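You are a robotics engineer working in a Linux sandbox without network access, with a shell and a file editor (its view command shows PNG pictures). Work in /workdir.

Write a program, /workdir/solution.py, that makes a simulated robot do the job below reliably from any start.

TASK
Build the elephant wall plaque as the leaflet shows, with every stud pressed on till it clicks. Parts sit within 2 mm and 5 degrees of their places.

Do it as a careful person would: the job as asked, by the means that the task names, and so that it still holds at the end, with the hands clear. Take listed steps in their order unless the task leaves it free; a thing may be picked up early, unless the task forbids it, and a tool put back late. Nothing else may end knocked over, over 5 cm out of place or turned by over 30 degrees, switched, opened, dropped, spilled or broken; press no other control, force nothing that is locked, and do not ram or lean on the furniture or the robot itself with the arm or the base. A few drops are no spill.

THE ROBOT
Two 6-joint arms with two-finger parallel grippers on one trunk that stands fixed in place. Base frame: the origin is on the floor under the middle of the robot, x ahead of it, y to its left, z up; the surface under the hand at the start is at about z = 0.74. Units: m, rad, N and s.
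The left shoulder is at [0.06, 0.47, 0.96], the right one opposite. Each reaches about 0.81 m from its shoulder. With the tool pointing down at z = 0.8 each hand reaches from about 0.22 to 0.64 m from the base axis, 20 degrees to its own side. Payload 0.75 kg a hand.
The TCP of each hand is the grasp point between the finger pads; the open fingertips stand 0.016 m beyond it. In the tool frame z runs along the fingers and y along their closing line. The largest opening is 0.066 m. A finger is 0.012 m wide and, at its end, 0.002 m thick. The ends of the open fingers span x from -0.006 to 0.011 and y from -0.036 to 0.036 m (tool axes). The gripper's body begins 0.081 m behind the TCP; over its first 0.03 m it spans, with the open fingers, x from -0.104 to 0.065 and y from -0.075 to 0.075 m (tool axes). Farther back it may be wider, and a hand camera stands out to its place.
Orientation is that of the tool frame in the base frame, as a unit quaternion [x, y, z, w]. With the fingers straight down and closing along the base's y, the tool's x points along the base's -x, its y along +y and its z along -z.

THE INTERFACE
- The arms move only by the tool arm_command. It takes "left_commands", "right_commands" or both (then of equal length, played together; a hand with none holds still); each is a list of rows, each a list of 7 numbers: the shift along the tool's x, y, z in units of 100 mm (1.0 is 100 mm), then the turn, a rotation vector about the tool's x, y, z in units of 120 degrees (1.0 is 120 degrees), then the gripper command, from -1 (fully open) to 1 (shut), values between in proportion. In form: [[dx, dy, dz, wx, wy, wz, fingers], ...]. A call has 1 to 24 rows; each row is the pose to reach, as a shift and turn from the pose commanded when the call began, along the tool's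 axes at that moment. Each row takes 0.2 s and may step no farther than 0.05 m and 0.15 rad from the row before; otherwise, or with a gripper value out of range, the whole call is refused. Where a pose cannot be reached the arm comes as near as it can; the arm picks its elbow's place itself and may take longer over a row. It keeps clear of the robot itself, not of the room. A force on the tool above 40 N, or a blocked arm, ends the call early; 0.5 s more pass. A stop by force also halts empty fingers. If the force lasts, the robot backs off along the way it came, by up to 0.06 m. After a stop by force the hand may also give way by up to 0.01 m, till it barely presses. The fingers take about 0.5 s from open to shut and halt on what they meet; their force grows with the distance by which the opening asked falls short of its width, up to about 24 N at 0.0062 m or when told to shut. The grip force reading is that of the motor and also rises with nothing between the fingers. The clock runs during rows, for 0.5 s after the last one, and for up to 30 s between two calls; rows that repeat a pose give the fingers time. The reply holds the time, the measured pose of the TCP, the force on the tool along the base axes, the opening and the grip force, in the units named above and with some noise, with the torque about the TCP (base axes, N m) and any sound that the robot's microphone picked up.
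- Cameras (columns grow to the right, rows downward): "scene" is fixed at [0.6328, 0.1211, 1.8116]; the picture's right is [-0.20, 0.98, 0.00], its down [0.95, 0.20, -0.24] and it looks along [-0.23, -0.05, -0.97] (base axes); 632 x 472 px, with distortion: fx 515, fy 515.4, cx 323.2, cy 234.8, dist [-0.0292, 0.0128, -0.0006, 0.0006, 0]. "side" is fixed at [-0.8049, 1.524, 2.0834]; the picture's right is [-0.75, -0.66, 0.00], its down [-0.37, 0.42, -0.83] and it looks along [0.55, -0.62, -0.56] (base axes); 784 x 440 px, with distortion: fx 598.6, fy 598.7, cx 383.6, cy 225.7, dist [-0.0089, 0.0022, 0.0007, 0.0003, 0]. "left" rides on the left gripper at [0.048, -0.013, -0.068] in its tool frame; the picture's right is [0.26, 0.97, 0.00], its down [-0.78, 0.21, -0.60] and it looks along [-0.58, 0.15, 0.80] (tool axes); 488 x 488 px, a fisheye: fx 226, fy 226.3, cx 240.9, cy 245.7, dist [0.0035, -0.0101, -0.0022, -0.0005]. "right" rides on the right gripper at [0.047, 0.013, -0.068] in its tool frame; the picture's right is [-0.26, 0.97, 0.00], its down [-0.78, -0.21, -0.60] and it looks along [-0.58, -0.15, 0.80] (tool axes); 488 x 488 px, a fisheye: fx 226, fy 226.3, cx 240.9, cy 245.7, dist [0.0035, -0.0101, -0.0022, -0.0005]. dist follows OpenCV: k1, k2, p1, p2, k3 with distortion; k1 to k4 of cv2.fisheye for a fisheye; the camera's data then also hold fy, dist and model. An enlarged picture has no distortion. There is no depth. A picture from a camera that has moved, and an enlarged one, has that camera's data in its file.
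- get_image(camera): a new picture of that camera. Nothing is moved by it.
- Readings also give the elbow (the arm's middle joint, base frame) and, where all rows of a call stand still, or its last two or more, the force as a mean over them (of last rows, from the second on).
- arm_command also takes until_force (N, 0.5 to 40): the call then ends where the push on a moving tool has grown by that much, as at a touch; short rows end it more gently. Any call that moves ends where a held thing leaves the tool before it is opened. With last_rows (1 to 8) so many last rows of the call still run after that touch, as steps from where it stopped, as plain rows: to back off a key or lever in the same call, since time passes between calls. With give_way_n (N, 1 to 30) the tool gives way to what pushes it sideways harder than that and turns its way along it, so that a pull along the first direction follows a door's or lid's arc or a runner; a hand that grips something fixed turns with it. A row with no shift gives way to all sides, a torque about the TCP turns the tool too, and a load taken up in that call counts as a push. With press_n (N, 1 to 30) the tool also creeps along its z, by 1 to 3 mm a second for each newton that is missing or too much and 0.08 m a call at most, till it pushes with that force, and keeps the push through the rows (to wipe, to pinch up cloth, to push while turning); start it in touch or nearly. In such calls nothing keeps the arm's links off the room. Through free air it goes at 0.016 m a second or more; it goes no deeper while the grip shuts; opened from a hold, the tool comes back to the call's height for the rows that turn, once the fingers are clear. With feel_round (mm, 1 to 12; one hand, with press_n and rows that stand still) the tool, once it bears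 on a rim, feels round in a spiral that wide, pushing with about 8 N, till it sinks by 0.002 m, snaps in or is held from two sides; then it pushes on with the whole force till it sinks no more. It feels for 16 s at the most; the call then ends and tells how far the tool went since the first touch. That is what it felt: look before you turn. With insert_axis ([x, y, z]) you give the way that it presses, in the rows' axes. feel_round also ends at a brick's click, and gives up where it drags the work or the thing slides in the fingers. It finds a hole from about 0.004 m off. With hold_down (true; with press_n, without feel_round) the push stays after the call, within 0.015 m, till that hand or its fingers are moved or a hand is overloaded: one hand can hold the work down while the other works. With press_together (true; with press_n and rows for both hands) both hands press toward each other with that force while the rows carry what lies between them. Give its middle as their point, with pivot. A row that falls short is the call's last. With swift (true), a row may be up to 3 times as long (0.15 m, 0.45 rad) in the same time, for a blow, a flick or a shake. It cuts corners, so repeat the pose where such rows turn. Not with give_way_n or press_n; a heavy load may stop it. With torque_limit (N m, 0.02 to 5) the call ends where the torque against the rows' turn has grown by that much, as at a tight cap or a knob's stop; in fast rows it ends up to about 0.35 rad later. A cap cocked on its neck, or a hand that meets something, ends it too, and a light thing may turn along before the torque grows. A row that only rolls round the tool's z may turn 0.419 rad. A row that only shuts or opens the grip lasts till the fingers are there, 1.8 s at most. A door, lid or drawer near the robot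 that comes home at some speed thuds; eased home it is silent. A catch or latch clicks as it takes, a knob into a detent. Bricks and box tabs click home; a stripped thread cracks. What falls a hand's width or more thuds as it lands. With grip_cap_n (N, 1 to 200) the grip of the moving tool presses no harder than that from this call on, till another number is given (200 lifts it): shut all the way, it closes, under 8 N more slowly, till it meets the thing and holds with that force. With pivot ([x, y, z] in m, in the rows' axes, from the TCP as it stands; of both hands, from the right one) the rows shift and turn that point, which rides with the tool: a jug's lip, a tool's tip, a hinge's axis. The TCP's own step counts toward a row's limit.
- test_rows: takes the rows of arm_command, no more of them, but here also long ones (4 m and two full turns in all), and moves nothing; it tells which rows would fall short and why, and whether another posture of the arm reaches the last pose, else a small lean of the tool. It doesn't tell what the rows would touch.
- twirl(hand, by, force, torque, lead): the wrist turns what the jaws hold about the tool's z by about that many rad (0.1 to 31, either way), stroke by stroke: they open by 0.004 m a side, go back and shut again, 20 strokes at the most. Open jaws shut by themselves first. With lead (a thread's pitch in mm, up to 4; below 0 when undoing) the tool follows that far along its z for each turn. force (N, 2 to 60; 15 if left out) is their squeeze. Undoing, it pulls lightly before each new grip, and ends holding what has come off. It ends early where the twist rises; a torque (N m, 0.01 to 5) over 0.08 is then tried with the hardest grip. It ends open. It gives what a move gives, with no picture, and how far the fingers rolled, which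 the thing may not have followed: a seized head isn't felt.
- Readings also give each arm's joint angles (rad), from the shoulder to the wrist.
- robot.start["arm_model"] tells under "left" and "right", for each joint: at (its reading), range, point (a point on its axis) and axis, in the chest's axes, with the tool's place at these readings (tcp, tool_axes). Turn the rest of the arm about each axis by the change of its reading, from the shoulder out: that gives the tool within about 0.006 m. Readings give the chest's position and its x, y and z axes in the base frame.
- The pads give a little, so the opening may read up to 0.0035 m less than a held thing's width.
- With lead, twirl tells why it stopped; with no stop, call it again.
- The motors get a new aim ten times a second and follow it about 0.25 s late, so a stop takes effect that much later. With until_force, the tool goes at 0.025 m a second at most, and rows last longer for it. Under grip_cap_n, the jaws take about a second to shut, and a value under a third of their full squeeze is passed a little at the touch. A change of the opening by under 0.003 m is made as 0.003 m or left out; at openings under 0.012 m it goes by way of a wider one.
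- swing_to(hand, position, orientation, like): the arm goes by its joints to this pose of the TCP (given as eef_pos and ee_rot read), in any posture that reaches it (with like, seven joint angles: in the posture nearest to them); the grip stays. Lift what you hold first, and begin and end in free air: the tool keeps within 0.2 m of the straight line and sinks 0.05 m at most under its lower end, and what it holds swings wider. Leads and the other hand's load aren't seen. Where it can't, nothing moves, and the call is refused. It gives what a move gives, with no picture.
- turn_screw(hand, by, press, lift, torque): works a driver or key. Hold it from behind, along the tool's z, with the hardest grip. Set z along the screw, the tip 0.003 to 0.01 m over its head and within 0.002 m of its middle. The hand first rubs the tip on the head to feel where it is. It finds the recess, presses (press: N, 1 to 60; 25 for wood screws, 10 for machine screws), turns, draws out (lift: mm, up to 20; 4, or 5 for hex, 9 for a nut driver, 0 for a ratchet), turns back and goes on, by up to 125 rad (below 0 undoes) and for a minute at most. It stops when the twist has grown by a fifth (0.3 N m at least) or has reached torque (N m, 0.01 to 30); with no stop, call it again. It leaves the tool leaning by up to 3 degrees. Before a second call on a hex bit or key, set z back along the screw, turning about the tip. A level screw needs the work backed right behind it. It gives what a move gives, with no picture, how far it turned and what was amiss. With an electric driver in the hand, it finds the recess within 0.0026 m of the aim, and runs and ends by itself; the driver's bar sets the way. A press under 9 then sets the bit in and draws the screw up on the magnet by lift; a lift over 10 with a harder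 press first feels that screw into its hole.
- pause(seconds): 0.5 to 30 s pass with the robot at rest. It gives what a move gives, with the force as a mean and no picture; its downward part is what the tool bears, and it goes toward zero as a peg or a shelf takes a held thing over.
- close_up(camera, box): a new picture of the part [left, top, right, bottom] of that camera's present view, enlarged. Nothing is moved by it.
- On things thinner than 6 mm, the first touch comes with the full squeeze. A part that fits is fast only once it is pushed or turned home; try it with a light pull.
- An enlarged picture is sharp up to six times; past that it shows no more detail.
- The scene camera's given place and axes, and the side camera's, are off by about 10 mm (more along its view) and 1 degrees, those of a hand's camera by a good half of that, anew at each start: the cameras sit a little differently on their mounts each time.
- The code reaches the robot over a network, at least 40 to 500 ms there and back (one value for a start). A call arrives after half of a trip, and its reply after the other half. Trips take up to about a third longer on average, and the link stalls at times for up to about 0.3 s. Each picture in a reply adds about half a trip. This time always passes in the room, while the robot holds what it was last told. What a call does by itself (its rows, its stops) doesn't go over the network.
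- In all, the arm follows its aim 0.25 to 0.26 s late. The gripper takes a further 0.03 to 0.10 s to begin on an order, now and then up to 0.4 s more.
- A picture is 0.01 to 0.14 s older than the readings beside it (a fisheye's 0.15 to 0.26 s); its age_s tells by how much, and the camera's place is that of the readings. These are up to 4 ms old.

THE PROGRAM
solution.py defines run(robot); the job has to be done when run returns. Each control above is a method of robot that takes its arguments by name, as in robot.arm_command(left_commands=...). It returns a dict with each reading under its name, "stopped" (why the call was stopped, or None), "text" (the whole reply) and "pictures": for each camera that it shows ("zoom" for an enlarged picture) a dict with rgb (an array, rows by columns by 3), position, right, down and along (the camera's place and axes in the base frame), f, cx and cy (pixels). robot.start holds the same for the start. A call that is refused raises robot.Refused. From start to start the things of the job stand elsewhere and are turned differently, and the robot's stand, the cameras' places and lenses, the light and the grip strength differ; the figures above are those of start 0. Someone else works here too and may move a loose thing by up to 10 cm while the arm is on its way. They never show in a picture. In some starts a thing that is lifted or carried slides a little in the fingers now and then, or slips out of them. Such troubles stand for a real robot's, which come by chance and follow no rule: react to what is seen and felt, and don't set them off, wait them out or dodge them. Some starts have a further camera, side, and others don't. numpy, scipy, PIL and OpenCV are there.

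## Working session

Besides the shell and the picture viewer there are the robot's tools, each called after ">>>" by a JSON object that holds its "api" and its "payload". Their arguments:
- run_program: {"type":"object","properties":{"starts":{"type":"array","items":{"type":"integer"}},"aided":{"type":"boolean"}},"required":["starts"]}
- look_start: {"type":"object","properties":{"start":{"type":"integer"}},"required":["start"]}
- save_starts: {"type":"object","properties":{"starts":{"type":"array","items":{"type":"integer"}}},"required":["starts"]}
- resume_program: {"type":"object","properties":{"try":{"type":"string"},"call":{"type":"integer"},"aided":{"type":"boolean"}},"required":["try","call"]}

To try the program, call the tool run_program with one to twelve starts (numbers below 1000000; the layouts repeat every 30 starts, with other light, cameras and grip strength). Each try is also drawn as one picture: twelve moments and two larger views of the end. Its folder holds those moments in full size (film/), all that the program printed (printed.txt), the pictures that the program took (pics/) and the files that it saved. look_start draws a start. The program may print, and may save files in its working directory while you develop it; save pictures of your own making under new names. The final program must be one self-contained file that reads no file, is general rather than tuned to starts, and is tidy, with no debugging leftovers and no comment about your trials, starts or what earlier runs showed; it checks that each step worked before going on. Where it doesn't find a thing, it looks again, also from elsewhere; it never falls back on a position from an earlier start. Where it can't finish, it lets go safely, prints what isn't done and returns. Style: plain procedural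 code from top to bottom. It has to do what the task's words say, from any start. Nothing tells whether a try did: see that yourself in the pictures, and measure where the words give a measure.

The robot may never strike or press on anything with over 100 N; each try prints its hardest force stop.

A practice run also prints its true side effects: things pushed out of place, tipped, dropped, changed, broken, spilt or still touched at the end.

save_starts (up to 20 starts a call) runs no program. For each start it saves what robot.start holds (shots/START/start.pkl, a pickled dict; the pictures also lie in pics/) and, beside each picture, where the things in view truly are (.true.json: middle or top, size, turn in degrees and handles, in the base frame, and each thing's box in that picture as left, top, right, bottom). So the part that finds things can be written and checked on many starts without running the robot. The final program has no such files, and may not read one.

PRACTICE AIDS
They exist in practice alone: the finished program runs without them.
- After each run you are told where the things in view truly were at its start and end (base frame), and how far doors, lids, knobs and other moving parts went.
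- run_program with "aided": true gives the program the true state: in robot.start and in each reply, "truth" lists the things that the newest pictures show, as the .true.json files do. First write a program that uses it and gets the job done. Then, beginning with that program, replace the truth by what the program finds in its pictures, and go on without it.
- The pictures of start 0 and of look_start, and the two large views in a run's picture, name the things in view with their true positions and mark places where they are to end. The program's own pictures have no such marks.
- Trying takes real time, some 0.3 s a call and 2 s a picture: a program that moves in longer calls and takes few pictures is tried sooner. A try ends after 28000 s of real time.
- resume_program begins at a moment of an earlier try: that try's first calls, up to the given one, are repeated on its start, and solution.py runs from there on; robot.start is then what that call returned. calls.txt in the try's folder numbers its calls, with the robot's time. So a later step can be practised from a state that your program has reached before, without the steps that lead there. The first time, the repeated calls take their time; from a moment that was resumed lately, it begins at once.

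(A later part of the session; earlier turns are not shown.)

```bash
cd /workdir; cat src/s3_kin.py src/s4_move.py src/s5_look.py
```

```text
# ---------------------------------------------------------------- the arms' geometry

JOINTS = [0, 1, 3, 4, 5, 6]             # the third of the seven readings is no joint
DOWN = np.diag([-1.0, 1.0, -1.0])       # the tool pointing down, its camera toward the robot
TIP = np.array([1.5, 0, 16])            # midway between the fingers' ends, in the tool frame
WRIST = np.array([0, 0, -200])
STRETCH = 592                           # the farthest the wrist goes from the shoulder


def read_chain(start, hand):
    """An arm's joints and tool as the robot tells them."""
    model = start["arm_model"][hand]
    chest = pose(np.array(start["chest axes"]).T, 1000 * np.array(start["chest position"]))
    axes = np.array(model["axis"])[JOINTS] @ chest[:3, :3].T
    tool = pose(Rotation.from_matrix(np.array(model["tool_axes"]).T).as_matrix(), 1000 * np.array(model["tcp"]))
    return {"at": np.array(model["at"])[JOINTS], "range": np.array(model["range"])[JOINTS],
            "points": carry(chest, 1000 * np.array(model["point"])[JOINTS]),
            "axes": axes / norm(axes, axis=1)[:, None], "tool": chest @ tool}


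def read_tool(reply, hand):
    return pose(Rotation.from_quat(reply[hand + "_ee_rot"]).as_matrix(), 1000 * np.array(reply[hand + "_eef_pos"]))


def read_camera(picture):
    axes = np.array([picture["right"], picture["down"], picture["along"]]).T
    return pose(Rotation.from_matrix(axes).as_matrix(), 1000 * np.array(picture["position"]))


def forward(chain, q):
    """The tool's pose at joint angles q, and the 6 x 6 Jacobian of its shift and turn."""
    T, points, axes = np.eye(4), np.zeros((6, 3)), np.zeros((6, 3))
    for k in range(6):
        points[k], axes[k] = carry(T, chain["points"][k]), T[:3, :3] @ chain["axes"][k]
        turn = cv2.Rodrigues(chain["axes"][k] * (q[k] - chain["at"][k]))[0]
        T = T @ pose(turn, chain["points"][k] - turn @ chain["points"][k])
    T = T @ chain["tool"]
    return T, np.vstack([np.cross(axes, T[:3, 3] - points).T, axes.T])


def gap(T, goal):
    """The shift and the turn, both along the base's axes, that lead from T to goal."""
    return np.r_[goal[:3, 3] - T[:3, 3], Rotation.from_matrix(goal[:3, :3] @ T[:3, :3].T).as_rotvec()]


def solve(chain, goal, q):
    """The joint angles near q that bring the tool to goal."""
    for _ in range(20):
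        T, jacobian = forward(chain, q)
        step = np.linalg.solve(jacobian.T @ jacobian + 1e-5 * np.eye(6), jacobian.T @ gap(T, goal))
        q = q + step / max(1, np.abs(step).max() / 0.3)
        if np.abs(step).max() < 1e-5:
            break
    return q


def stretch(chain, T):
    return norm(carry(T, WRIST) - chain["points"][1])


def drawn_in(chain, T, limit=STRETCH):
    """The pose, shifted level toward the shoulder if the wrist would be farther from it than limit."""
    out = carry(T, WRIST) - chain["points"][1]
    share = min(1, np.sqrt(max(limit ** 2 - out[2] ** 2, 1)) / norm(out[:2]))
    return flat(*(share - 1) * out[:2]) @ T


def posture(chain, goal):
    """The joint angles for a pose, elbow up and wrist bent down."""
    out = carry(goal, WRIST) - chain["points"][1]
    bearing, rise = np.arctan2(out[1], out[0]), np.arctan2(out[2], norm(out[:2]))
    bend, sign = np.arccos(min(norm(out), 600) / 606), np.sign(chain["axes"][0, 2])
    shoulder, elbow = np.pi / 2 - rise - bend - 0.197, 2 * bend + 0.197
    roll = bearing - np.arctan2(-goal[0, 1], goal[1, 1])
    q = solve(chain, goal, np.array([sign * bearing, shoulder, elbow, 0, np.pi - shoulder - elbow, sign * roll]))
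    return np.r_[q[:5], (q[5] + np.pi) % (2 * np.pi) - np.pi]


def in_range(chain, q):
    return (q > chain["range"][:, 0] + 0.12).all() and (q < chain["range"][:, 1] - 0.12).all()


def line(chain, q, goal):
    """Joint angles along a straight line to goal.  The tool turns about the vertical, so its load stays level."""
    start, change = forward(chain, q)[0], posture(chain, goal) - q
    turn = goal[:3, :3] @ start[:3, :3].T
    spin = np.arctan2(turn[1, 0] - turn[0, 1], turn[0, 0] + turn[1, 1])
    spin += 2 * np.pi * np.round((np.sign(chain["axes"][0, 2]) * (change[0] - change[5]) - spin) / (2 * np.pi))
    lean = Rotation.from_matrix(flat(yaw=-spin)[:3, :3] @ turn).as_rotvec()
    shift = goal[:3, 3] - start[:3, 3]
    count = int(max(np.hypot(spin, norm(lean)) / 0.11, norm(shift) / 25)) + 1
    path = []
    for share in np.arange(1, count + 1) / count:
        rotation = flat(yaw=share * spin)[:3, :3] @ cv2.Rodrigues(share * lean)[0] @ start[:3, :3]
        q = solve(chain, drawn_in(chain, pose(rotation, start[:3, 3] + share * shift), STRETCH + 6), q)
        path.append(q)
    return path


def leaning(place, yaw=0, lean=0):
    """The tool at a place, turned by yaw.  A lean above 0 points it outward and lowers the camera's side."""
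    return flat(*place, yaw) @ twist(np.array([0, 0, 0, 0, -lean, 0])) @ pose(DOWN)


# ---------------------------------------------------------------- moving

ARMS = {}       # for each hand: its chain as told and as calibrated, its camera, its readings and its last command
WORK = {"plaque": None, "loose": [], "fitted": [], "clicks": 0, "doubt": None}
FAILED = {}     # the plaque's pose, the things off it and on it


def set_up(robot):
    for hand in ("left", "right"):
        chain = read_chain(robot.start, hand)
        mount = inv(read_tool(robot.start, hand)) @ read_camera(robot.start["pictures"][hand])
        ARMS[hand] = {"hand": hand, "told": chain, "true": chain, "mount": mount, "camera": mount,
                      "lens": robot.start["pictures"][hand], "opening": 66, "way": np.zeros(6), "load": None, "thing": None}
    note(robot.start)
    for arm in ARMS.values():
        arm["aim"] = arm["q"] + sag(arm, arm["q"])[0]
    for model in KIT.values():
        if "marks" in model:
            prepare(model)


def note(reply):
    """Keeps a reply's readings.  The joint angles are coarse, so the tool's pose is blended into them."""
    for hand, arm in ARMS.items():
        q = np.array(reply[hand + "_joint angles"])[JOINTS]
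        T, jacobian = forward(arm["told"], q)
        weights = 0.0007 / np.repeat([0.1, 0.0008], 3)
        rows, misses = jacobian * weights[:, None], gap(T, read_tool(reply, hand)) * weights
        arm["q"] = q + np.linalg.solve(rows.T @ rows + np.eye(6), rows.T @ misses)
        arm["width"], arm["push"] = 1000 * reply[hand + "_gripper_width"], reply[hand + "_ft_force"][2]
    WORK["clicks"] += any(sound in str(reply.get("heard", "")) for sound in ("snap", "click"))
    if reply.get("heard"): dbg("HEARD", reply["heard"])  #D


def tool(arm):
    return forward(arm["true"], arm["q"])[0]


def sag(arm, q):
    """How far each joint's command has to lie beyond q for the arm's weight, and how far for its friction."""
    lever = -forward(arm["told"], q)[1][2, 1] / 500
    return (np.array([0, 9.8 - 29.4 * lever, -9, 0, 0, 0]) / 1000,
            np.array([5.5, 15.2 * lever - 2.8, 7, 2, 2.5, 4.5]) / 1000)


def play(robot, arm, aims):
    """Sends joint commands as rows.  Returns the last reply."""
    for first in range(0, len(aims), 24):
        base = inv(forward(arm["told"], arm["aim"])[0])
        steps = [untwist(base @ forward(arm["told"], aim)[0]) for aim in aims[first:first + 24]]
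        rows = [np.round(np.r_[v[:3] / 100, v[3:] / np.radians(120), 1 - arm["opening"] / 33], 5).tolist() for v in steps]
        reply = robot.arm_command(**{arm["hand"] + "_commands": rows})
        note(reply)
        arm["aim"] = arm["q"] if reply["stopped"] else aims[first:first + 24][-1]
        if reply["stopped"]:
            dbg("STOPPED", reply["stopped"])  #D
            break
    return reply


def move(robot, arm, *goals, rest=3):
    """Takes the tool along straight lines through these poses, and lets it come to rest."""
    path, aims = [arm["q"]], []
    for goal in goals:
        path += line(arm["true"], path[-1], goal)
    for before, q in zip(path, path[1:]):
        arm["way"] = np.clip(arm["way"] + (q - before) / 0.002, -1, 1)
        weight, friction = sag(arm, q)
        aims.append(q + weight + arm["way"] * friction)
    if np.abs(aims[0] - path[1] + path[0] - arm["aim"]).max() > 0.03:
        aims.insert(0, arm["q"] + sag(arm, arm["q"])[0])
    if play(robot, arm, aims + aims[-1:] * rest)["stopped"]:
        raise RuntimeError(f"the {arm['hand']} arm met something on its way")
    if rest:
        weight, friction = sag(arm, arm["q"])
        arm["aim"] = arm["q"] + weight + np.clip(arm["aim"] - arm["q"] - weight, -friction - 0.006, friction + 0.006)


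def nudge(robot, arm, shift):
    """Shifts the command without any turn, which the arm follows most truly."""
    count = int(norm(shift) / 8) + 1
    start = forward(arm["told"], arm["aim"])[0]
    shift = start[:3, :3] @ forward(arm["true"], arm["aim"])[0][:3, :3].T @ shift
    aims = [solve(arm["told"], flat(*shift * (k + 1) / count) @ start, arm["aim"]) for k in range(count)]
    return play(robot, arm, aims + aims[-1:])


def ease(robot, arm):
    """Takes the push off whatever the tool bears on."""
    slack = arm["q"] + sag(arm, arm["q"])[0]
    play(robot, arm, [arm["aim"] + share * (slack - arm["aim"]) for share in (0.25, 0.5, 0.75, 1, 1)])


def grip(robot, arm, opening):
    arm["opening"] = np.clip(opening, 0, 66)
    return play(robot, arm, [arm["aim"]] * 3)


def sink(robot, arm, goal, point, gates, room):
    """Lowers the tool to goal, steering a point that rides with it.  Returns the height that is left.

    A gate is a height at which something could be met; there the point has to be in line to within room."""
    lag = waited = 0
    for _ in range(36):
        T, jacobian = forward(arm["true"], arm["q"])
        miss = carry(goal, point) - carry(T, point)
        height, miss = -miss[2], miss * [1, 1, 0]
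        TRACE.append("%.1f/%.1f" % (height, norm(miss)))  #D
        if height < 0.7 or lag > 8:
            break
        gate = max([gate for gate in gates if gate < height + 1], default=None)
        if gate is None:
            drop = min(height + 0.3, 7 if lag < 3 else 3)
        elif height > gate + 4:
            drop = min(height - gate - 2.5, 7)
        elif norm(miss) > room and waited < 6:
            drop, waited = 0.4, waited + 1
        else:
            drop = min(max(height - gate, 0) + 3, height + 0.3)
        if gates and height < max(gates) - 2:
            miss = miss * max(0, 1 - 0.4 / (norm(miss) + 1e-9))
        across = jacobian[:3, 0] / norm(jacobian[:3, 0])
        shift = np.clip(0.45 * miss, -3, 3) - [0, 0, drop]
        if abs(miss @ across) > 0.25:
            way = np.sign(miss @ across)
            shift += (way - arm["way"][0]) * 0.0039 * jacobian[:3, 0]
            arm["way"][0] = way
        if nudge(robot, arm, shift)["stopped"]:
            break
        lag = max(0, lag + drop - carry(T, point)[2] + carry(tool(arm), point)[2] - 0.3)
    dbg("sink", " ".join(TRACE)); TRACE.clear()  #D
    return height


def press(robot, arm, force, depth):
    """Pushes straight down, a little harder each time, till a click, this force (N) or this depth is reached."""
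    clicks, level = WORK["clicks"], tool(arm)[2, 3]
    for _ in range(14):
        stopped = nudge(robot, arm, np.array([0, 0, -3.0]))["stopped"]
        TRACE.append("%.1f/%.0fN" % (tool(arm)[2, 3] - level, arm["push"]))  #D
        if stopped or WORK["clicks"] > clicks or arm["push"] > force or level - tool(arm)[2, 3] > depth:
            break
    dbg("press", " ".join(TRACE)); TRACE.clear()  #D
    ease(robot, arm)


def travel(robot, arm, goal, rest=3):
    """Goes up, across and down to goal.  A wide turn is made over the near half of the table."""
    start, stops = tool(arm), []
    wide = norm(gap(start, goal)[3:]) > 0.5
    for T in (start, goal):
        T = raised(T, max(0, WORK["plaque"][2, 3] + 62 - carry(T, TIP)[2]))
        stops.append([T, flat(x=min(0, WORK["plaque"][0, 3] - 20 - T[0, 3]) * wide) @ T])
    way = [start] + stops[0] + stops[1][::-1] + [goal]
    move(robot, arm, *[T for before, T in zip(way, way[1:]) if T is goal or norm(gap(before, T)) > 2], rest=rest)


def park(robot, arm):
    """Takes a hand up and back to its own side, out of the other's way."""
    home = leaning(arm["told"]["points"][1] * [1, 0.9, 0] + [240, 0, 950])
    if norm(gap(tool(arm), home)[:3]) > 30:
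        if WORK["plaque"] is None:
            move(robot, arm, home, rest=0)
        else:
            travel(robot, arm, home, rest=0)


def take_turn(robot, arm):
    for other in ARMS.values():
        if other is not arm:
            park(robot, other)


# ---------------------------------------------------------------- looking

FAR_MARKS = [(4, 8), (3, 8), (2, 8), (1.4, 8)]
NEAR_MARKS = [(1.4, 8), (1, 8), (0.6, 6), (0.6, 4)]
OUTLINE = [(3, 10), (2, 6), (1.4, 4)]


def shoot(robot, arm):
    """A picture from a hand's camera, with the joint angles and the camera's true pose."""
    picture = robot.get_image(camera=arm["hand"])["pictures"][arm["hand"]]
    picture["q"] = arm["q"] = solve(arm["told"], read_camera(picture) @ inv(arm["mount"]), arm["q"])
    picture["pose"] = tool(arm) @ arm["camera"]
    return picture


def zoom(robot, arm, points):
    """An enlarged picture of these points from a hand's camera."""
    pixels = project(arm["lens"], carry(inv(tool(arm) @ arm["camera"]), points))
    middle = np.clip((pixels.min(0) + pixels.max(0)) / 2, 60, 428)
    half = np.clip(np.ptp(pixels, axis=0).max() / 2 + 10, 42, min(120, middle.min(), 487 - middle.max()))
    picture = robot.close_up(camera=arm["hand"], box=np.r_[middle - half, middle + half].astype(int).tolist())
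    picture = picture["pictures"]["zoom"]
    told = forward(arm["told"], arm["q"])[0] @ arm["mount"]
    picture["pose"] = tool(arm) @ arm["camera"] @ inv(told) @ read_camera(picture)
    return picture


def overhead(picture, centre, radius, step):
    """A square of level ground round centre: its points, their pixels and which of them the picture shows."""
    span = np.arange(-radius, radius + step, step)
    points = lifted(np.stack(np.meshgrid(span, span), -1)) + centre
    pixels = project(picture, carry(inv(picture["pose"]), points))
    return points, pixels, within(picture, pixels)


def summits(scores, least, count):
    """The rows and columns of the highest local maxima."""
    found = np.argwhere((scores >= cv2.dilate(scores, np.ones((13, 13)))) & (scores > least))
    return [tuple(at) for at in sorted(found, key=lambda at: -scores[tuple(at)])[:count]]


def seek_plaque(picture, height):
    """The plaque's pose as told by its two teal flowers and its border, or None."""
    points, pixels, shown = overhead(picture, (420, 0, height), 500, 2.0)
    teal = cv2.blur(sample(likeness(picture, TEAL), pixels) * shown, (13, 13))
    flowers = [points[at] for at in summits(teal, 0.08, 6)]
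    fits = []
    for one in flowers:
        for other in flowers:
            if abs(norm(one - other) - np.hypot(236, 148)) < 35:
                T = flat(*(one + other) / 2, np.arctan2(*(one - other)[1::-1]) - np.arctan2(74, 118))
                fits.append(refine(KIT["plaque"], picture, T, FAR_MARKS + NEAR_MARKS[1:], (T, (20, 20, 20, 0.05, 0.05, 0.1))))
    best = max(fits, key=lambda fit: fit["count"], default=None)
    dbg("seek plaque", [f["count"] for f in fits])  #D
    return flat(*best["T"][:3, 3], yaw_of(best["T"])) if best and best["count"] > 250 else None


def find_plaque(robot):
    """Looks for the plaque with the hands parked, and then from several places above the table."""
    for arm in ARMS.values():
        park(robot, arm)
    height = 753 if WORK["plaque"] is None else WORK["plaque"][2, 3]
    for hand, place, yaw in (("left", (380, 180, 960), -1.4), ("right", (360, -60, 960), 1.4), ("left", (340, 60, 980), 0),
                             ("left", (400, 320, 960), -1.4), ("right", (380, -240, 960), 1.4)):
        take_turn(robot, ARMS[hand])
        move(robot, ARMS[hand], raised(tool(ARMS[hand]), max(0, 900 - tool(ARMS[hand])[2, 3])), leaning(place, yaw))
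        found = seek_plaque(shoot(robot, ARMS[hand]), height)
        if found is not None:
            return found
    raise RuntimeError("the plaque isn't to be seen")


def fit_arm(arm, views, tips):
    """Fits the joints' offsets, the camera's mount and the stand's place to views of the plaque and fingertips."""
    def corrected(x):
        stand = WORK["plaque"] @ twist(x[12:]) @ inv(WORK["plaque"])
        told = arm["told"]
        return dict(told, at=told["at"] - x[:6], points=carry(stand, told["points"]), tool=stand @ told["tool"],
                    axes=told["axes"] @ stand[:3, :3].T), arm["mount"] @ twist(x[6:12])

    def misses(x):
        chain, camera = corrected(x)
        found = [weight @ untwist(inv(forward(chain, q)[0] @ camera @ T) @ WORK["plaque"]) for q, T, weight in views]
        if tips is not None:
            found.append((carry(camera, tips) - TIP)[1:] / 0.1)
        return np.concatenate(found + [x / spread])

    spread = np.r_[[0.05] * 6, [6] * 3, [0.012] * 3, 20, 20, 12, 0.008, 0.008, 0.08]
    result = least_squares(misses, np.zeros(18), x_scale=spread, loss="soft_l1")
    arm["true"], arm["camera"] = corrected(result.x)
    arm["x"] = result.x  #D
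    return np.abs(result.fun[:6 * len(views)]).reshape(-1, 6).max(1)


def view_plaque(arm, picture):
    """A view for fit_arm: the joint angles, the plaque in the camera's frame and the weight of that."""
    picture["pose"] = forward(arm["true"], picture["q"])[0] @ arm["camera"]
    fit = refine(KIT["plaque"], picture, WORK["plaque"], FAR_MARKS + NEAR_MARKS[1:])
    weight = inv(np.linalg.cholesky(4 * fit["cov"] + np.diag(np.repeat([0.3, 0.001], 3) ** 2)))
    return fit["count"], (picture["q"], inv(picture["pose"]) @ fit["T"], weight)


def view_tips(arm, pictures):
    """Where the point between the open fingertips lies in the camera's frame."""
    sites = np.array([[x, side * (arm["width"] / 2 + 0.14), 0] for side in (1, -1) for x in np.linspace(-2, 5, 12)])
    model = {"colour": BLACK, "rims": sites[None], "outward": -np.sign(sites) * [0, 1, 0]}
    T, found = pose(DOWN @ np.diag([-1, -1, 1]), TIP), []
    for picture in pictures:
        fit = refine(model, dict(picture, pose=arm["camera"]), T, OUTLINE, (T, (0.01, 3, 3, 1e-4, 1e-4, 1e-4)), match_outline)
        if fit["share"] > 0.8:
            found.append(carry(inv(arm["camera"]), fit["T"][:3, 3]))
    return np.median(found, axis=0) if len(found) > 2 else None


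def calibrate(robot, arm):
    """Looks at the plaque from a round of poses and learns where the hand truly is."""
    take_turn(robot, arm)
    for attempt in range(3):
        middle, side = WORK["plaque"][:3, 3], np.sign(arm["told"]["points"][1, 1])
        bearing = np.arctan2(*(middle - arm["told"]["points"][1])[1::-1])
        pictures, views = [], []
        for out, across, height, roll, lean in ((-70, 0, 190, 0, 0), (-20, 70, 120, -70, 0), (0, 30, 110, -155, -20),
                                                (-90, 20, 130, -20, 10), (-20, -30, 100, 10, 20), (-20, -70, 110, 70, 0),
                                                (20, -10, 120, 150, -25), (0, 0, 95, 30, -10)):
            place = middle + carry(flat(yaw=bearing), (out, side * across, height))
            goal = drawn_in(arm["true"], leaning(place, bearing + side * np.radians(roll), np.radians(lean)), 570)
            travel(robot, arm, flat(x=min(0, middle[0] + 10 - goal[0, 3])) @ goal)
            pictures.append(shoot(robot, arm))
            count, view = view_plaque(arm, pictures[-1])
            if count > 250:
                views.append(view)
                fit_arm(arm, views, None)
        seen = [view_plaque(arm, picture) for picture in pictures]
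        WORK["plaque"] = WORK["plaque"] @ flat(yaw=np.pi)
        turned = [view_plaque(arm, picture) for picture in pictures]
        dbg("flip", sum(count for count, _ in seen), sum(count for count, _ in turned))  #D
        if sum(count for count, _ in turned) > sum(count for count, _ in seen):
            seen = turned
        else:
            WORK["plaque"] = WORK["plaque"] @ flat(yaw=np.pi)
        views = [view for count, view in seen if count > 250]
        if len(views) > 3:
            views = [view for view, miss in zip(views, fit_arm(arm, views, None)) if miss < 3]
        if len(views) >= 6 - attempt:
            fit_arm(arm, views, view_tips(arm, pictures))
            dbg("calibrate", arm["hand"], len(views), np.degrees(arm["x"][:6]).round(1), arm["x"][6:9].round(1), arm["x"][12:15].round(1))  #D
            return
        WORK["plaque"] = find_plaque(robot)
        take_turn(robot, arm)
    raise RuntimeError(f"the {arm['hand']} hand's camera can't make out the plaque")


def watch_plaque(picture, spread=4.0):
    """Measures the plaque anew, within about spread of where it was.  Says whether enough of it is seen."""
    old = WORK["plaque"]
    prior = (old, np.array([1, 1, 0.4, 0.001, 0.001, 0.008]) * spread)
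    fit = max((refine(KIT["plaque"], picture, old, stages, prior) for stages in (NEAR_MARKS[2:], FAR_MARKS + NEAR_MARKS[1:])),
              key=lambda fit: fit["count"])
    dbg("plaque", fit["count"], "%.2f" % fit["share"], deg(inv(old) @ fit["T"]), "sd", np.sqrt(np.diag(fit["cov"]))[:3])  #D
    picture["fit"] = ("plaque", fit)  #D
    if fit["count"] > 120:
        WORK["plaque"] = fit["T"]
    return fit["count"] > 120


def stencil(model, yaw, step):
    """Weights that sum a thing's own ground and take off a band round it, and its inlay if it has one."""
    half = int(norm(model["edge"], axis=1).max() / step) + 7
    inside = np.zeros((2 * half + 1, 2 * half + 1), np.uint8)
    corners = carry(flat(yaw=yaw), lifted(model["edge"]))[:, :2] / step + half
    cv2.fillPoly(inside, [np.round(16 * corners).astype(np.int32)], 1, shift=4)
    band = cv2.dilate(inside, np.ones((3, 3)), iterations=5) - cv2.dilate(inside, np.ones((3, 3)), iterations=2)
    if not model.get("inlay"):
        return inside / inside.sum() - band / band.sum()
    disc = cv2.circle(np.zeros_like(inside), (half, half), int(model["inlay"] / step), 1, -1)
    return (inside - disc) / (inside - disc).sum() - 0.6 * band / band.sum() - 0.4 * disc / disc.sum()


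def hints(picture, kind, centre, radius):
    """Places within radius of centre that look like this kind of thing: a score and the likeliest poses."""
    model = KIT[kind]
    points, pixels, shown = overhead(picture, (*centre[:2], WORK["plaque"][2, 3] + 1), radius + 50, 1.5)
    like = sample(likeness(picture, model["colour"]), pixels) * shown
    yaws = np.radians(np.arange(0, 360, 10)) if "marks" in model else [0]
    scores = np.array([cv2.filter2D(like, -1, stencil(model, yaw, 1.5)) for yaw in yaws])
    best = scores.max(0) * (norm(points[..., :2] - centre[:2], axis=-1) < radius)
    return [(best[at], [flat(*points[at], yaws[k]) for k in np.argsort(-scores[:, at[0], at[1]])[:4]])
            for at in summits(best, 0.25 if "marks" in model else 0.12, 8 if "marks" in model else 14)]


def seek(picture, kinds, centre, radius):
    """The things of these kinds that a picture shows lying flat within radius of centre."""
    found = []
    for kind in kinds:
        for score, poses in hints(picture, kind, centre, radius):
            fit = max((refine(KIT[kind], picture, T, OUTLINE, (T, (8, 8, 4, 0.005, 0.005, 0.2)), match_outline) for T in poses),
                      key=lambda fit: fit["count"])
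            share = fit["count"] / len(KIT[kind]["outward"])
            if share > 0.65 and abs(fit["T"][2, 3] - poses[0][2, 3]) < 16:
                found.append({"kind": kind, "T": fit["T"], "merit": share * np.sqrt(score)})
    return found


def outline_of(thing):
    return carry(thing["T"], lifted(KIT[thing["kind"]]["edge"]))


def covers(thing, point, margin=0):
    return cv2.pointPolygonTest(outline_of(thing)[:, :2].astype(np.float32), tuple(map(float, point[:2])), True) > -margin


def fitted():
    return [{"kind": kind, "T": WORK["plaque"] @ place, "merit": 9} for kind, place in WORK["fitted"]]


def distinct(things):
    """Of things that would overlap, keeps the likeliest.  A part counts for more than a stud, a black stud least."""
    kept, rank = fitted(), {"black stud": 0.5, "yellow stud": 1, "mirror stud": 1}
    for thing in sorted(things, key=lambda thing: -thing["merit"] * rank.get(thing["kind"], 1.5)):
        inner = 0.7 * outline_of(thing)[::4] + 0.3 * thing["T"][:3, 3]
        if not any(np.mean([covers(other, point) for point in inner]) > 0.3 for other in kept):
            kept.append(thing)
    return kept[len(WORK["fitted"]):]


def search(robot, arm, kinds, centre, radius):
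    """Adds what the hand sees of these kinds to the loose things.  Studs are too small to tell unless enlarged."""
    picture = shoot(robot, arm)
    studs = [kind for kind in kinds if "radius" in KIT[kind]]
    WORK["loose"] = distinct(WORK["loose"] + seek(picture, [kind for kind in kinds if kind not in studs], centre, radius))
    specks = sorted((hint for kind in studs for hint in hints(picture, kind, centre, radius)), key=lambda hint: -hint[0])
    specks = [poses[0][:3, 3] for score, poses in specks]
    for _ in range(5):
        specks = [p for p in specks if not any(covers(thing, p, 6) for thing in WORK["loose"] + fitted())]
        if not specks or not any(lacking(kind) for kind in studs):
            break
        near = np.array([p for p in specks if norm(p - specks[0]) < 100])
        middle = near[0] + np.clip((near.min(0) + near.max(0)) / 2 - near[0], -40, 40)
        closer = zoom(robot, arm, middle + lifted(circle((0, 0), 70)))
        WORK["loose"] = distinct(WORK["loose"] + seek(closer, studs, middle, 80))
        specks = [p for p in specks if norm(p - middle) > 60]


def lacking(kind):
    """Whether fewer things of this kind are known than the job needs."""
    known = [thing["kind"] for thing in WORK["loose"] + fitted()]
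    return known.count(kind) < [step[0] for step in STEPS].count(kind)


def survey(robot, arm, strips, x=420):
    """Looks over strips of the table on an arm's side of the plaque for the things that aren't known."""
    side = np.sign(arm["told"]["points"][1, 1])
    for strip in strips:
        kinds = [kind for kind in KIT if lacking(kind)]
        if kinds:
            take_turn(robot, arm)
            place = (x, WORK["plaque"][1, 3] + side * strip, WORK["plaque"][2, 3] + 190)
            travel(robot, arm, drawn_in(arm["true"], leaning(place, -side * 1.5)))
            search(robot, arm, kinds, tool(arm)[:3, 3], 380)
            dbg("survey", arm["hand"], strip, " ".join("%s%.2f" % (t["kind"][:3], t["merit"]) for t in WORK["loose"]))  #D


def measure(robot, arm, picture, kind, T, spread):
    """Fits a thing near the pose T in a picture and then in enlargements.  Returns its pose, or None."""
    model = KIT[kind]
    prior = (T, np.r_[spread[:5], 1e-4] if "radius" in model else spread)
    fit = refine(model, picture, T, OUTLINE, prior, match_outline)
    rims = carry(fit["T"] if fit["share"] > 0.4 else T, model["rims"].reshape(-1, 3))
    pixels = project(picture, carry(inv(picture["pose"]), rims))
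    aside = norm(pixels - 243, axis=1)
    rims, pixels = (points[aside < max(165, aside.min() + 50)] for points in (rims, pixels))
    along = pixels[:, np.ptp(pixels, axis=0).argmax()]
    halves = along > (along.min() + along.max()) / 2
    zooms = [zoom(robot, arm, points) for points in ([rims[halves], rims[~halves]] if np.ptp(along) > 200 else [rims])]
    fit = max((refine(model, zooms, start, [(6, 8), (3, 6), (2, 4)], prior, match_outline) for start in (T, fit["T"])),
              key=lambda fit: fit["count"])
    dbg("measure", kind, "outline", fit["count"], "%.2f" % fit["share"], deg(inv(T) @ fit["T"]))  #D
    for z in zooms: z["fit"] = (kind, dict(fit, outline=1, good=fit.get("good", []) if len(zooms) == 1 else []))  #D
    if "marks" in model:
        fit = max((refine(model, zooms, start, [(2, 6), (1, 6), (1, 4)], prior) for start in (T, fit["T"])),
                  key=lambda fit: fit["count"])
        DBG[-1] += " lines %d %.2f %s" % (fit["count"], fit["share"], deg(inv(T) @ fit["T"]))  #D
        for z in zooms: z["fit"] = (kind, dict(fit, good=fit.get("good", []) if len(zooms) == 1 else []))  #D
    return fit["T"] if fit["share"] > 0.35 and fit["count"] > 0.25 * len(model.get("sites", model["outward"])) else None
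```

```bash
cd /workdir; cat src/s6_plan.py
```

```text
# ---------------------------------------------------------------- choosing a hand and a grip

LEANS = np.radians([-25, -17, -9, 0, 9, 17, 24, 30])


def pinches(model):
    """Pairs of opposite sides to close on: the middle, the closing line's angle, the width and how unsure the hold is."""
    if "radius" in model:
        return [(np.zeros(2), angle, 2 * model["radius"], 0) for angle in np.radians(np.arange(0, 360, 15))]
    (edge, outward), found = walk(model["edge"], 1.0), {}
    outward = np.roll(outward, 1, 0) + outward + np.roll(outward, -1, 0)
    outward /= norm(outward, axis=1)[:, None]
    spans = edge[None] - edge[:, None]
    widths = norm(spans, axis=-1) + 1e-9
    square = np.minimum((spans * outward[None]).sum(-1), -(spans * outward[:, None]).sum(-1)) / widths
    for i, j in np.argwhere((square > 0.975) & (widths > 12) & (widths < 60)):
        middle, angle, half = (edge[i] + edge[j]) / 2, np.arctan2(*spans[i, j][::-1]), widths[i, j] / 2
        along, across = carry(inv(flat(*middle, 0, angle)), lifted(edge))[:, :2].T
        if np.abs(along[(np.abs(across) < 8) & (np.abs(along) < half + 10)]).max() < half + 1:
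            touching = [((np.abs(along - side) < 0.7) & (np.abs(across) < 5)).sum() for side in (half, -half)]
            unsure = sum(3 / min(count, 8) for count in touching) - 0.75 + 60 * (1 - square[i, j])
            key = (round(angle / 0.3), *np.round(middle / 8))
            if key not in found or unsure < found[key][3]:
                found[key] = (middle, angle, 2 * half, unsure)
    return list(found.values())


def grasps(kind):
    """The tool's poses in a thing's frame, with their widths and costs.

    The fingertips stay above its foot, and near its holes, where a rubbing pin can't tip it."""
    model = KIT[kind]
    if "grasps" not in model:
        found, spare = [], 2.3 if "marks" in model else 3.3
        for middle, angle, width, unsure in pinches(model):
            lever = (middle - model["holes"].mean(0)) @ [np.sin(angle), -np.cos(angle)]
            for lean in LEANS:
                T = leaning((0, 0, 0), angle - np.pi / 2, lean)
                tip = np.r_[middle + 2.5 * T[:2, 2], max(spare, 2.3 + 6.5 * abs(np.sin(lean))) - model["thick"]]
                cost = (lean / (0.27 if lean > 0 else 0.5)) ** 2 + (lever / 14) ** 2 + unsure + max(0, width - 54) / 4
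                found.append((pose(T[:3, :3], tip - T[:3, :3] @ TIP), width, cost))
        model["grasps"] = [np.array(column) for column in zip(*found)]
    return model["grasps"]


def obstacles(but):
    """Points on the upper edges of all that stands on the table, except one thing."""
    pins = [lifted(circle((x, y), 3, 6), z) for x, y, height in PINS.values() for z in np.arange(height, 0, -7)]
    plaque = carry(WORK["plaque"], np.vstack(pins + [lifted(walk(KIT["plaque"]["line"], 5)[0])]))
    return np.vstack([plaque] + [outline_of(thing)[::2] for thing in WORK["loose"] + fitted() if thing is not but])


def elbow_room(poses, widths, points):
    """For each pose of the tool, how far a finger could move outward before the hand touched one of the points."""
    points = points[norm(points - poses[:, :3, 3].mean(0), axis=1) < 190]
    x, y, z = np.einsum("nji,nmj->inm", poses[:, :3, :3], points[None] - poses[:, None, :3, 3])
    up, half = TIP[2] - z, widths[:, None] / 2
    beside = (up > -0.8) & (x > -8.5 - 0.15 * up) & (x < 11 + 0.32 * up) & (np.abs(y) > half - 1)
    room = np.where(beside, np.abs(y) - half - 1.5 - 0.4 * up, 30)
    struck = ((z < -74) & (x > -110) & (x < 70) & (np.abs(y) < 80)) | ((z < -52) & (x > 15) & (x < 80) & (np.abs(y) < 50))
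    return np.where(struck, -1, room).min(1, initial=30)


def reach_costs(arm, poses, weight):
    """How hard each pose is for an arm: far out, near a joint's limit, or with the hand's bulk past the work."""
    out = poses[:, :3, :3] @ WRIST + poses[:, :3, 3] - arm["true"]["points"][1]
    length = np.maximum(norm(out, axis=1), norm(out + [0, 0, 55], axis=1))
    bearing = np.arctan2(out[:, 1], out[:, 0])
    slope = np.arctan2(out[:, 2], norm(out[:, :2], axis=1)) - np.arccos(np.minimum(length, 600) / 606)
    forearm = np.c_[np.cos(bearing) * np.cos(slope), np.sin(bearing) * np.cos(slope), np.sin(slope)]
    x, y, z = np.einsum("nji,nj->in", poses[:, :3, :3], forearm)
    bulk = np.einsum("nij,mj->nmi", poses[:, :3, :3], lifted(box(-104, -45, 65, 45), -81)) + poses[:, None, :3, 3]
    far = np.maximum(carry(WORK["plaque"], lifted(KIT["plaque"]["line"]))[:, 0].max() - 25, poses[:, 0, 3] + 10)
    past = (bulk[..., 0] - 0.3 * (bulk[..., 2] - WORK["plaque"][2, 3])).max(1) - far
    cost = weight * (np.maximum(length - 500, 0) / 50) ** 2 + (np.maximum(past, 0) / 15) ** 2
    return np.where((length < STRETCH) & (np.abs(np.arctan2(y, -x)) < 2.8) & (z < 0.92), cost, np.inf)


def grasp_costs(arm, kind, T, points, weight):
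    """The cost of each grasp of a thing that lies at T."""
    poses, widths, _ = grasps(kind)
    costs = reach_costs(arm, T @ poses, weight)
    near = np.isfinite(costs)
    if near.any():
        room = elbow_room(T @ poses[near], widths[near], points)
        costs[near] += np.where(room > 2.5, (np.maximum(10 - room, 0) / 3) ** 2, np.inf)
    return costs


def resting_places(kind, points):
    """Poses on the plaque, or on its first layer of parts, where a thing can be laid down for another grip."""
    model, places = KIT[kind], []
    heights = np.full((400, 400), -9, np.float32)
    for shape, place in [(KIT["plaque"]["line"], flat())] + [(KIT[other]["edge"], at) for other, at in WORK["fitted"]]:
        cv2.fillPoly(heights, [np.round(carry(place, lifted(shape))[:, :2]).astype(np.int32) + 200], place[2, 3])
    for x, y, z in sorted(carry(inv(WORK["plaque"]), points).tolist(), key=lambda point: point[2]):
        if z > heights[tuple(np.clip([round(y) + 200, round(x) + 200], 0, 399))] + 2:
            cv2.circle(heights, (round(x) + 200, round(y) + 200), 1, z, -1)
    middle = model["edge"].mean(0)
    ground = lifted(np.vstack([(model["edge"][::2] - middle) * share + middle for share in (1, 0.7, 0.35)]))
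    for level in (0, THICK):
        free = cv2.distanceTransform((heights < level + 1).astype(np.uint8), cv2.DIST_L2, 3)
        firm = cv2.erode((heights > level - 1).astype(np.uint8), np.ones((5, 5)))
        for x in np.linspace(-132, 132, 19):
            for y in np.linspace(-88, 88, 13):
                for yaw in np.radians(np.arange(0, 360, 30) if "marks" in model else [0]):
                    place = flat(x, y, level + model["thick"], yaw)
                    spots = tuple(np.clip(carry(place, ground)[:, 1::-1].T + 200, 0, 399).astype(int))
                    borne = firm[spots] > 0
                    if (borne.mean() > (0.5 if "marks" in model else 0.97) and free[spots].min() > 7
                            and norm(ground[borne, :2].mean(0) - middle) < 4):
                        places.append(place)
    return places


def turns_of(kind, place):
    """The poses that are as good as this one: a stud may be turned any way."""
    return [place @ flat(yaw=yaw) for yaw in np.radians([0] if "marks" in KIT[kind] else np.arange(0, 360, 15))]


def cheapest_end(arm, kind, place, points, weight):
    """For each grasp, the least cost of holding a thing at a place on the plaque."""
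    costs = grasp_costs(arm, kind, WORK["plaque"] @ place, points, weight)
    if "radius" in KIT[kind]:
        costs = np.tile(costs.reshape(-1, len(LEANS)).min(0), len(costs) // len(LEANS))
    return costs


def plan(thing, place):
    """The best first leg of a thing's way: cost, arm, grasp, and the place on the plaque where that leg ends."""
    kind, points = thing["kind"], obstacles(thing)
    own = grasps(kind)[2]
    take = {hand: own + grasp_costs(arm, kind, thing["T"], points, 0.3) + FAILED.get((kind, hand), 0)
            for hand, arm in ARMS.items()}
    give = {hand: cheapest_end(arm, kind, place, points, 1) for hand, arm in ARMS.items()}
    options = [(take[hand] + give[hand], hand, place) for hand in ARMS]
    if min(costs.min() for costs, _, _ in options) > 5:
        rests = resting_places(kind, points)
        rests.sort(key=lambda rest: max(norm((WORK["plaque"] @ rest)[:3, 3] - arm["true"]["points"][1]) for arm in ARMS.values()))
        for rest in rests[:60] + rests[60::len(rests) // 40 + 1]:
            there = {hand: cheapest_end(arm, kind, rest, points, 0.3) for hand, arm in ARMS.items()}
            second = min((own + there[hand] + give[hand]).min() for hand in ARMS)
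            options += [(take[hand] + there[hand] + second + 3, hand, rest) for hand in ARMS]
    costs, hand, end = min(options, key=lambda option: option[0].min())
    return costs.min(), ARMS[hand], costs.argmin(), end
```

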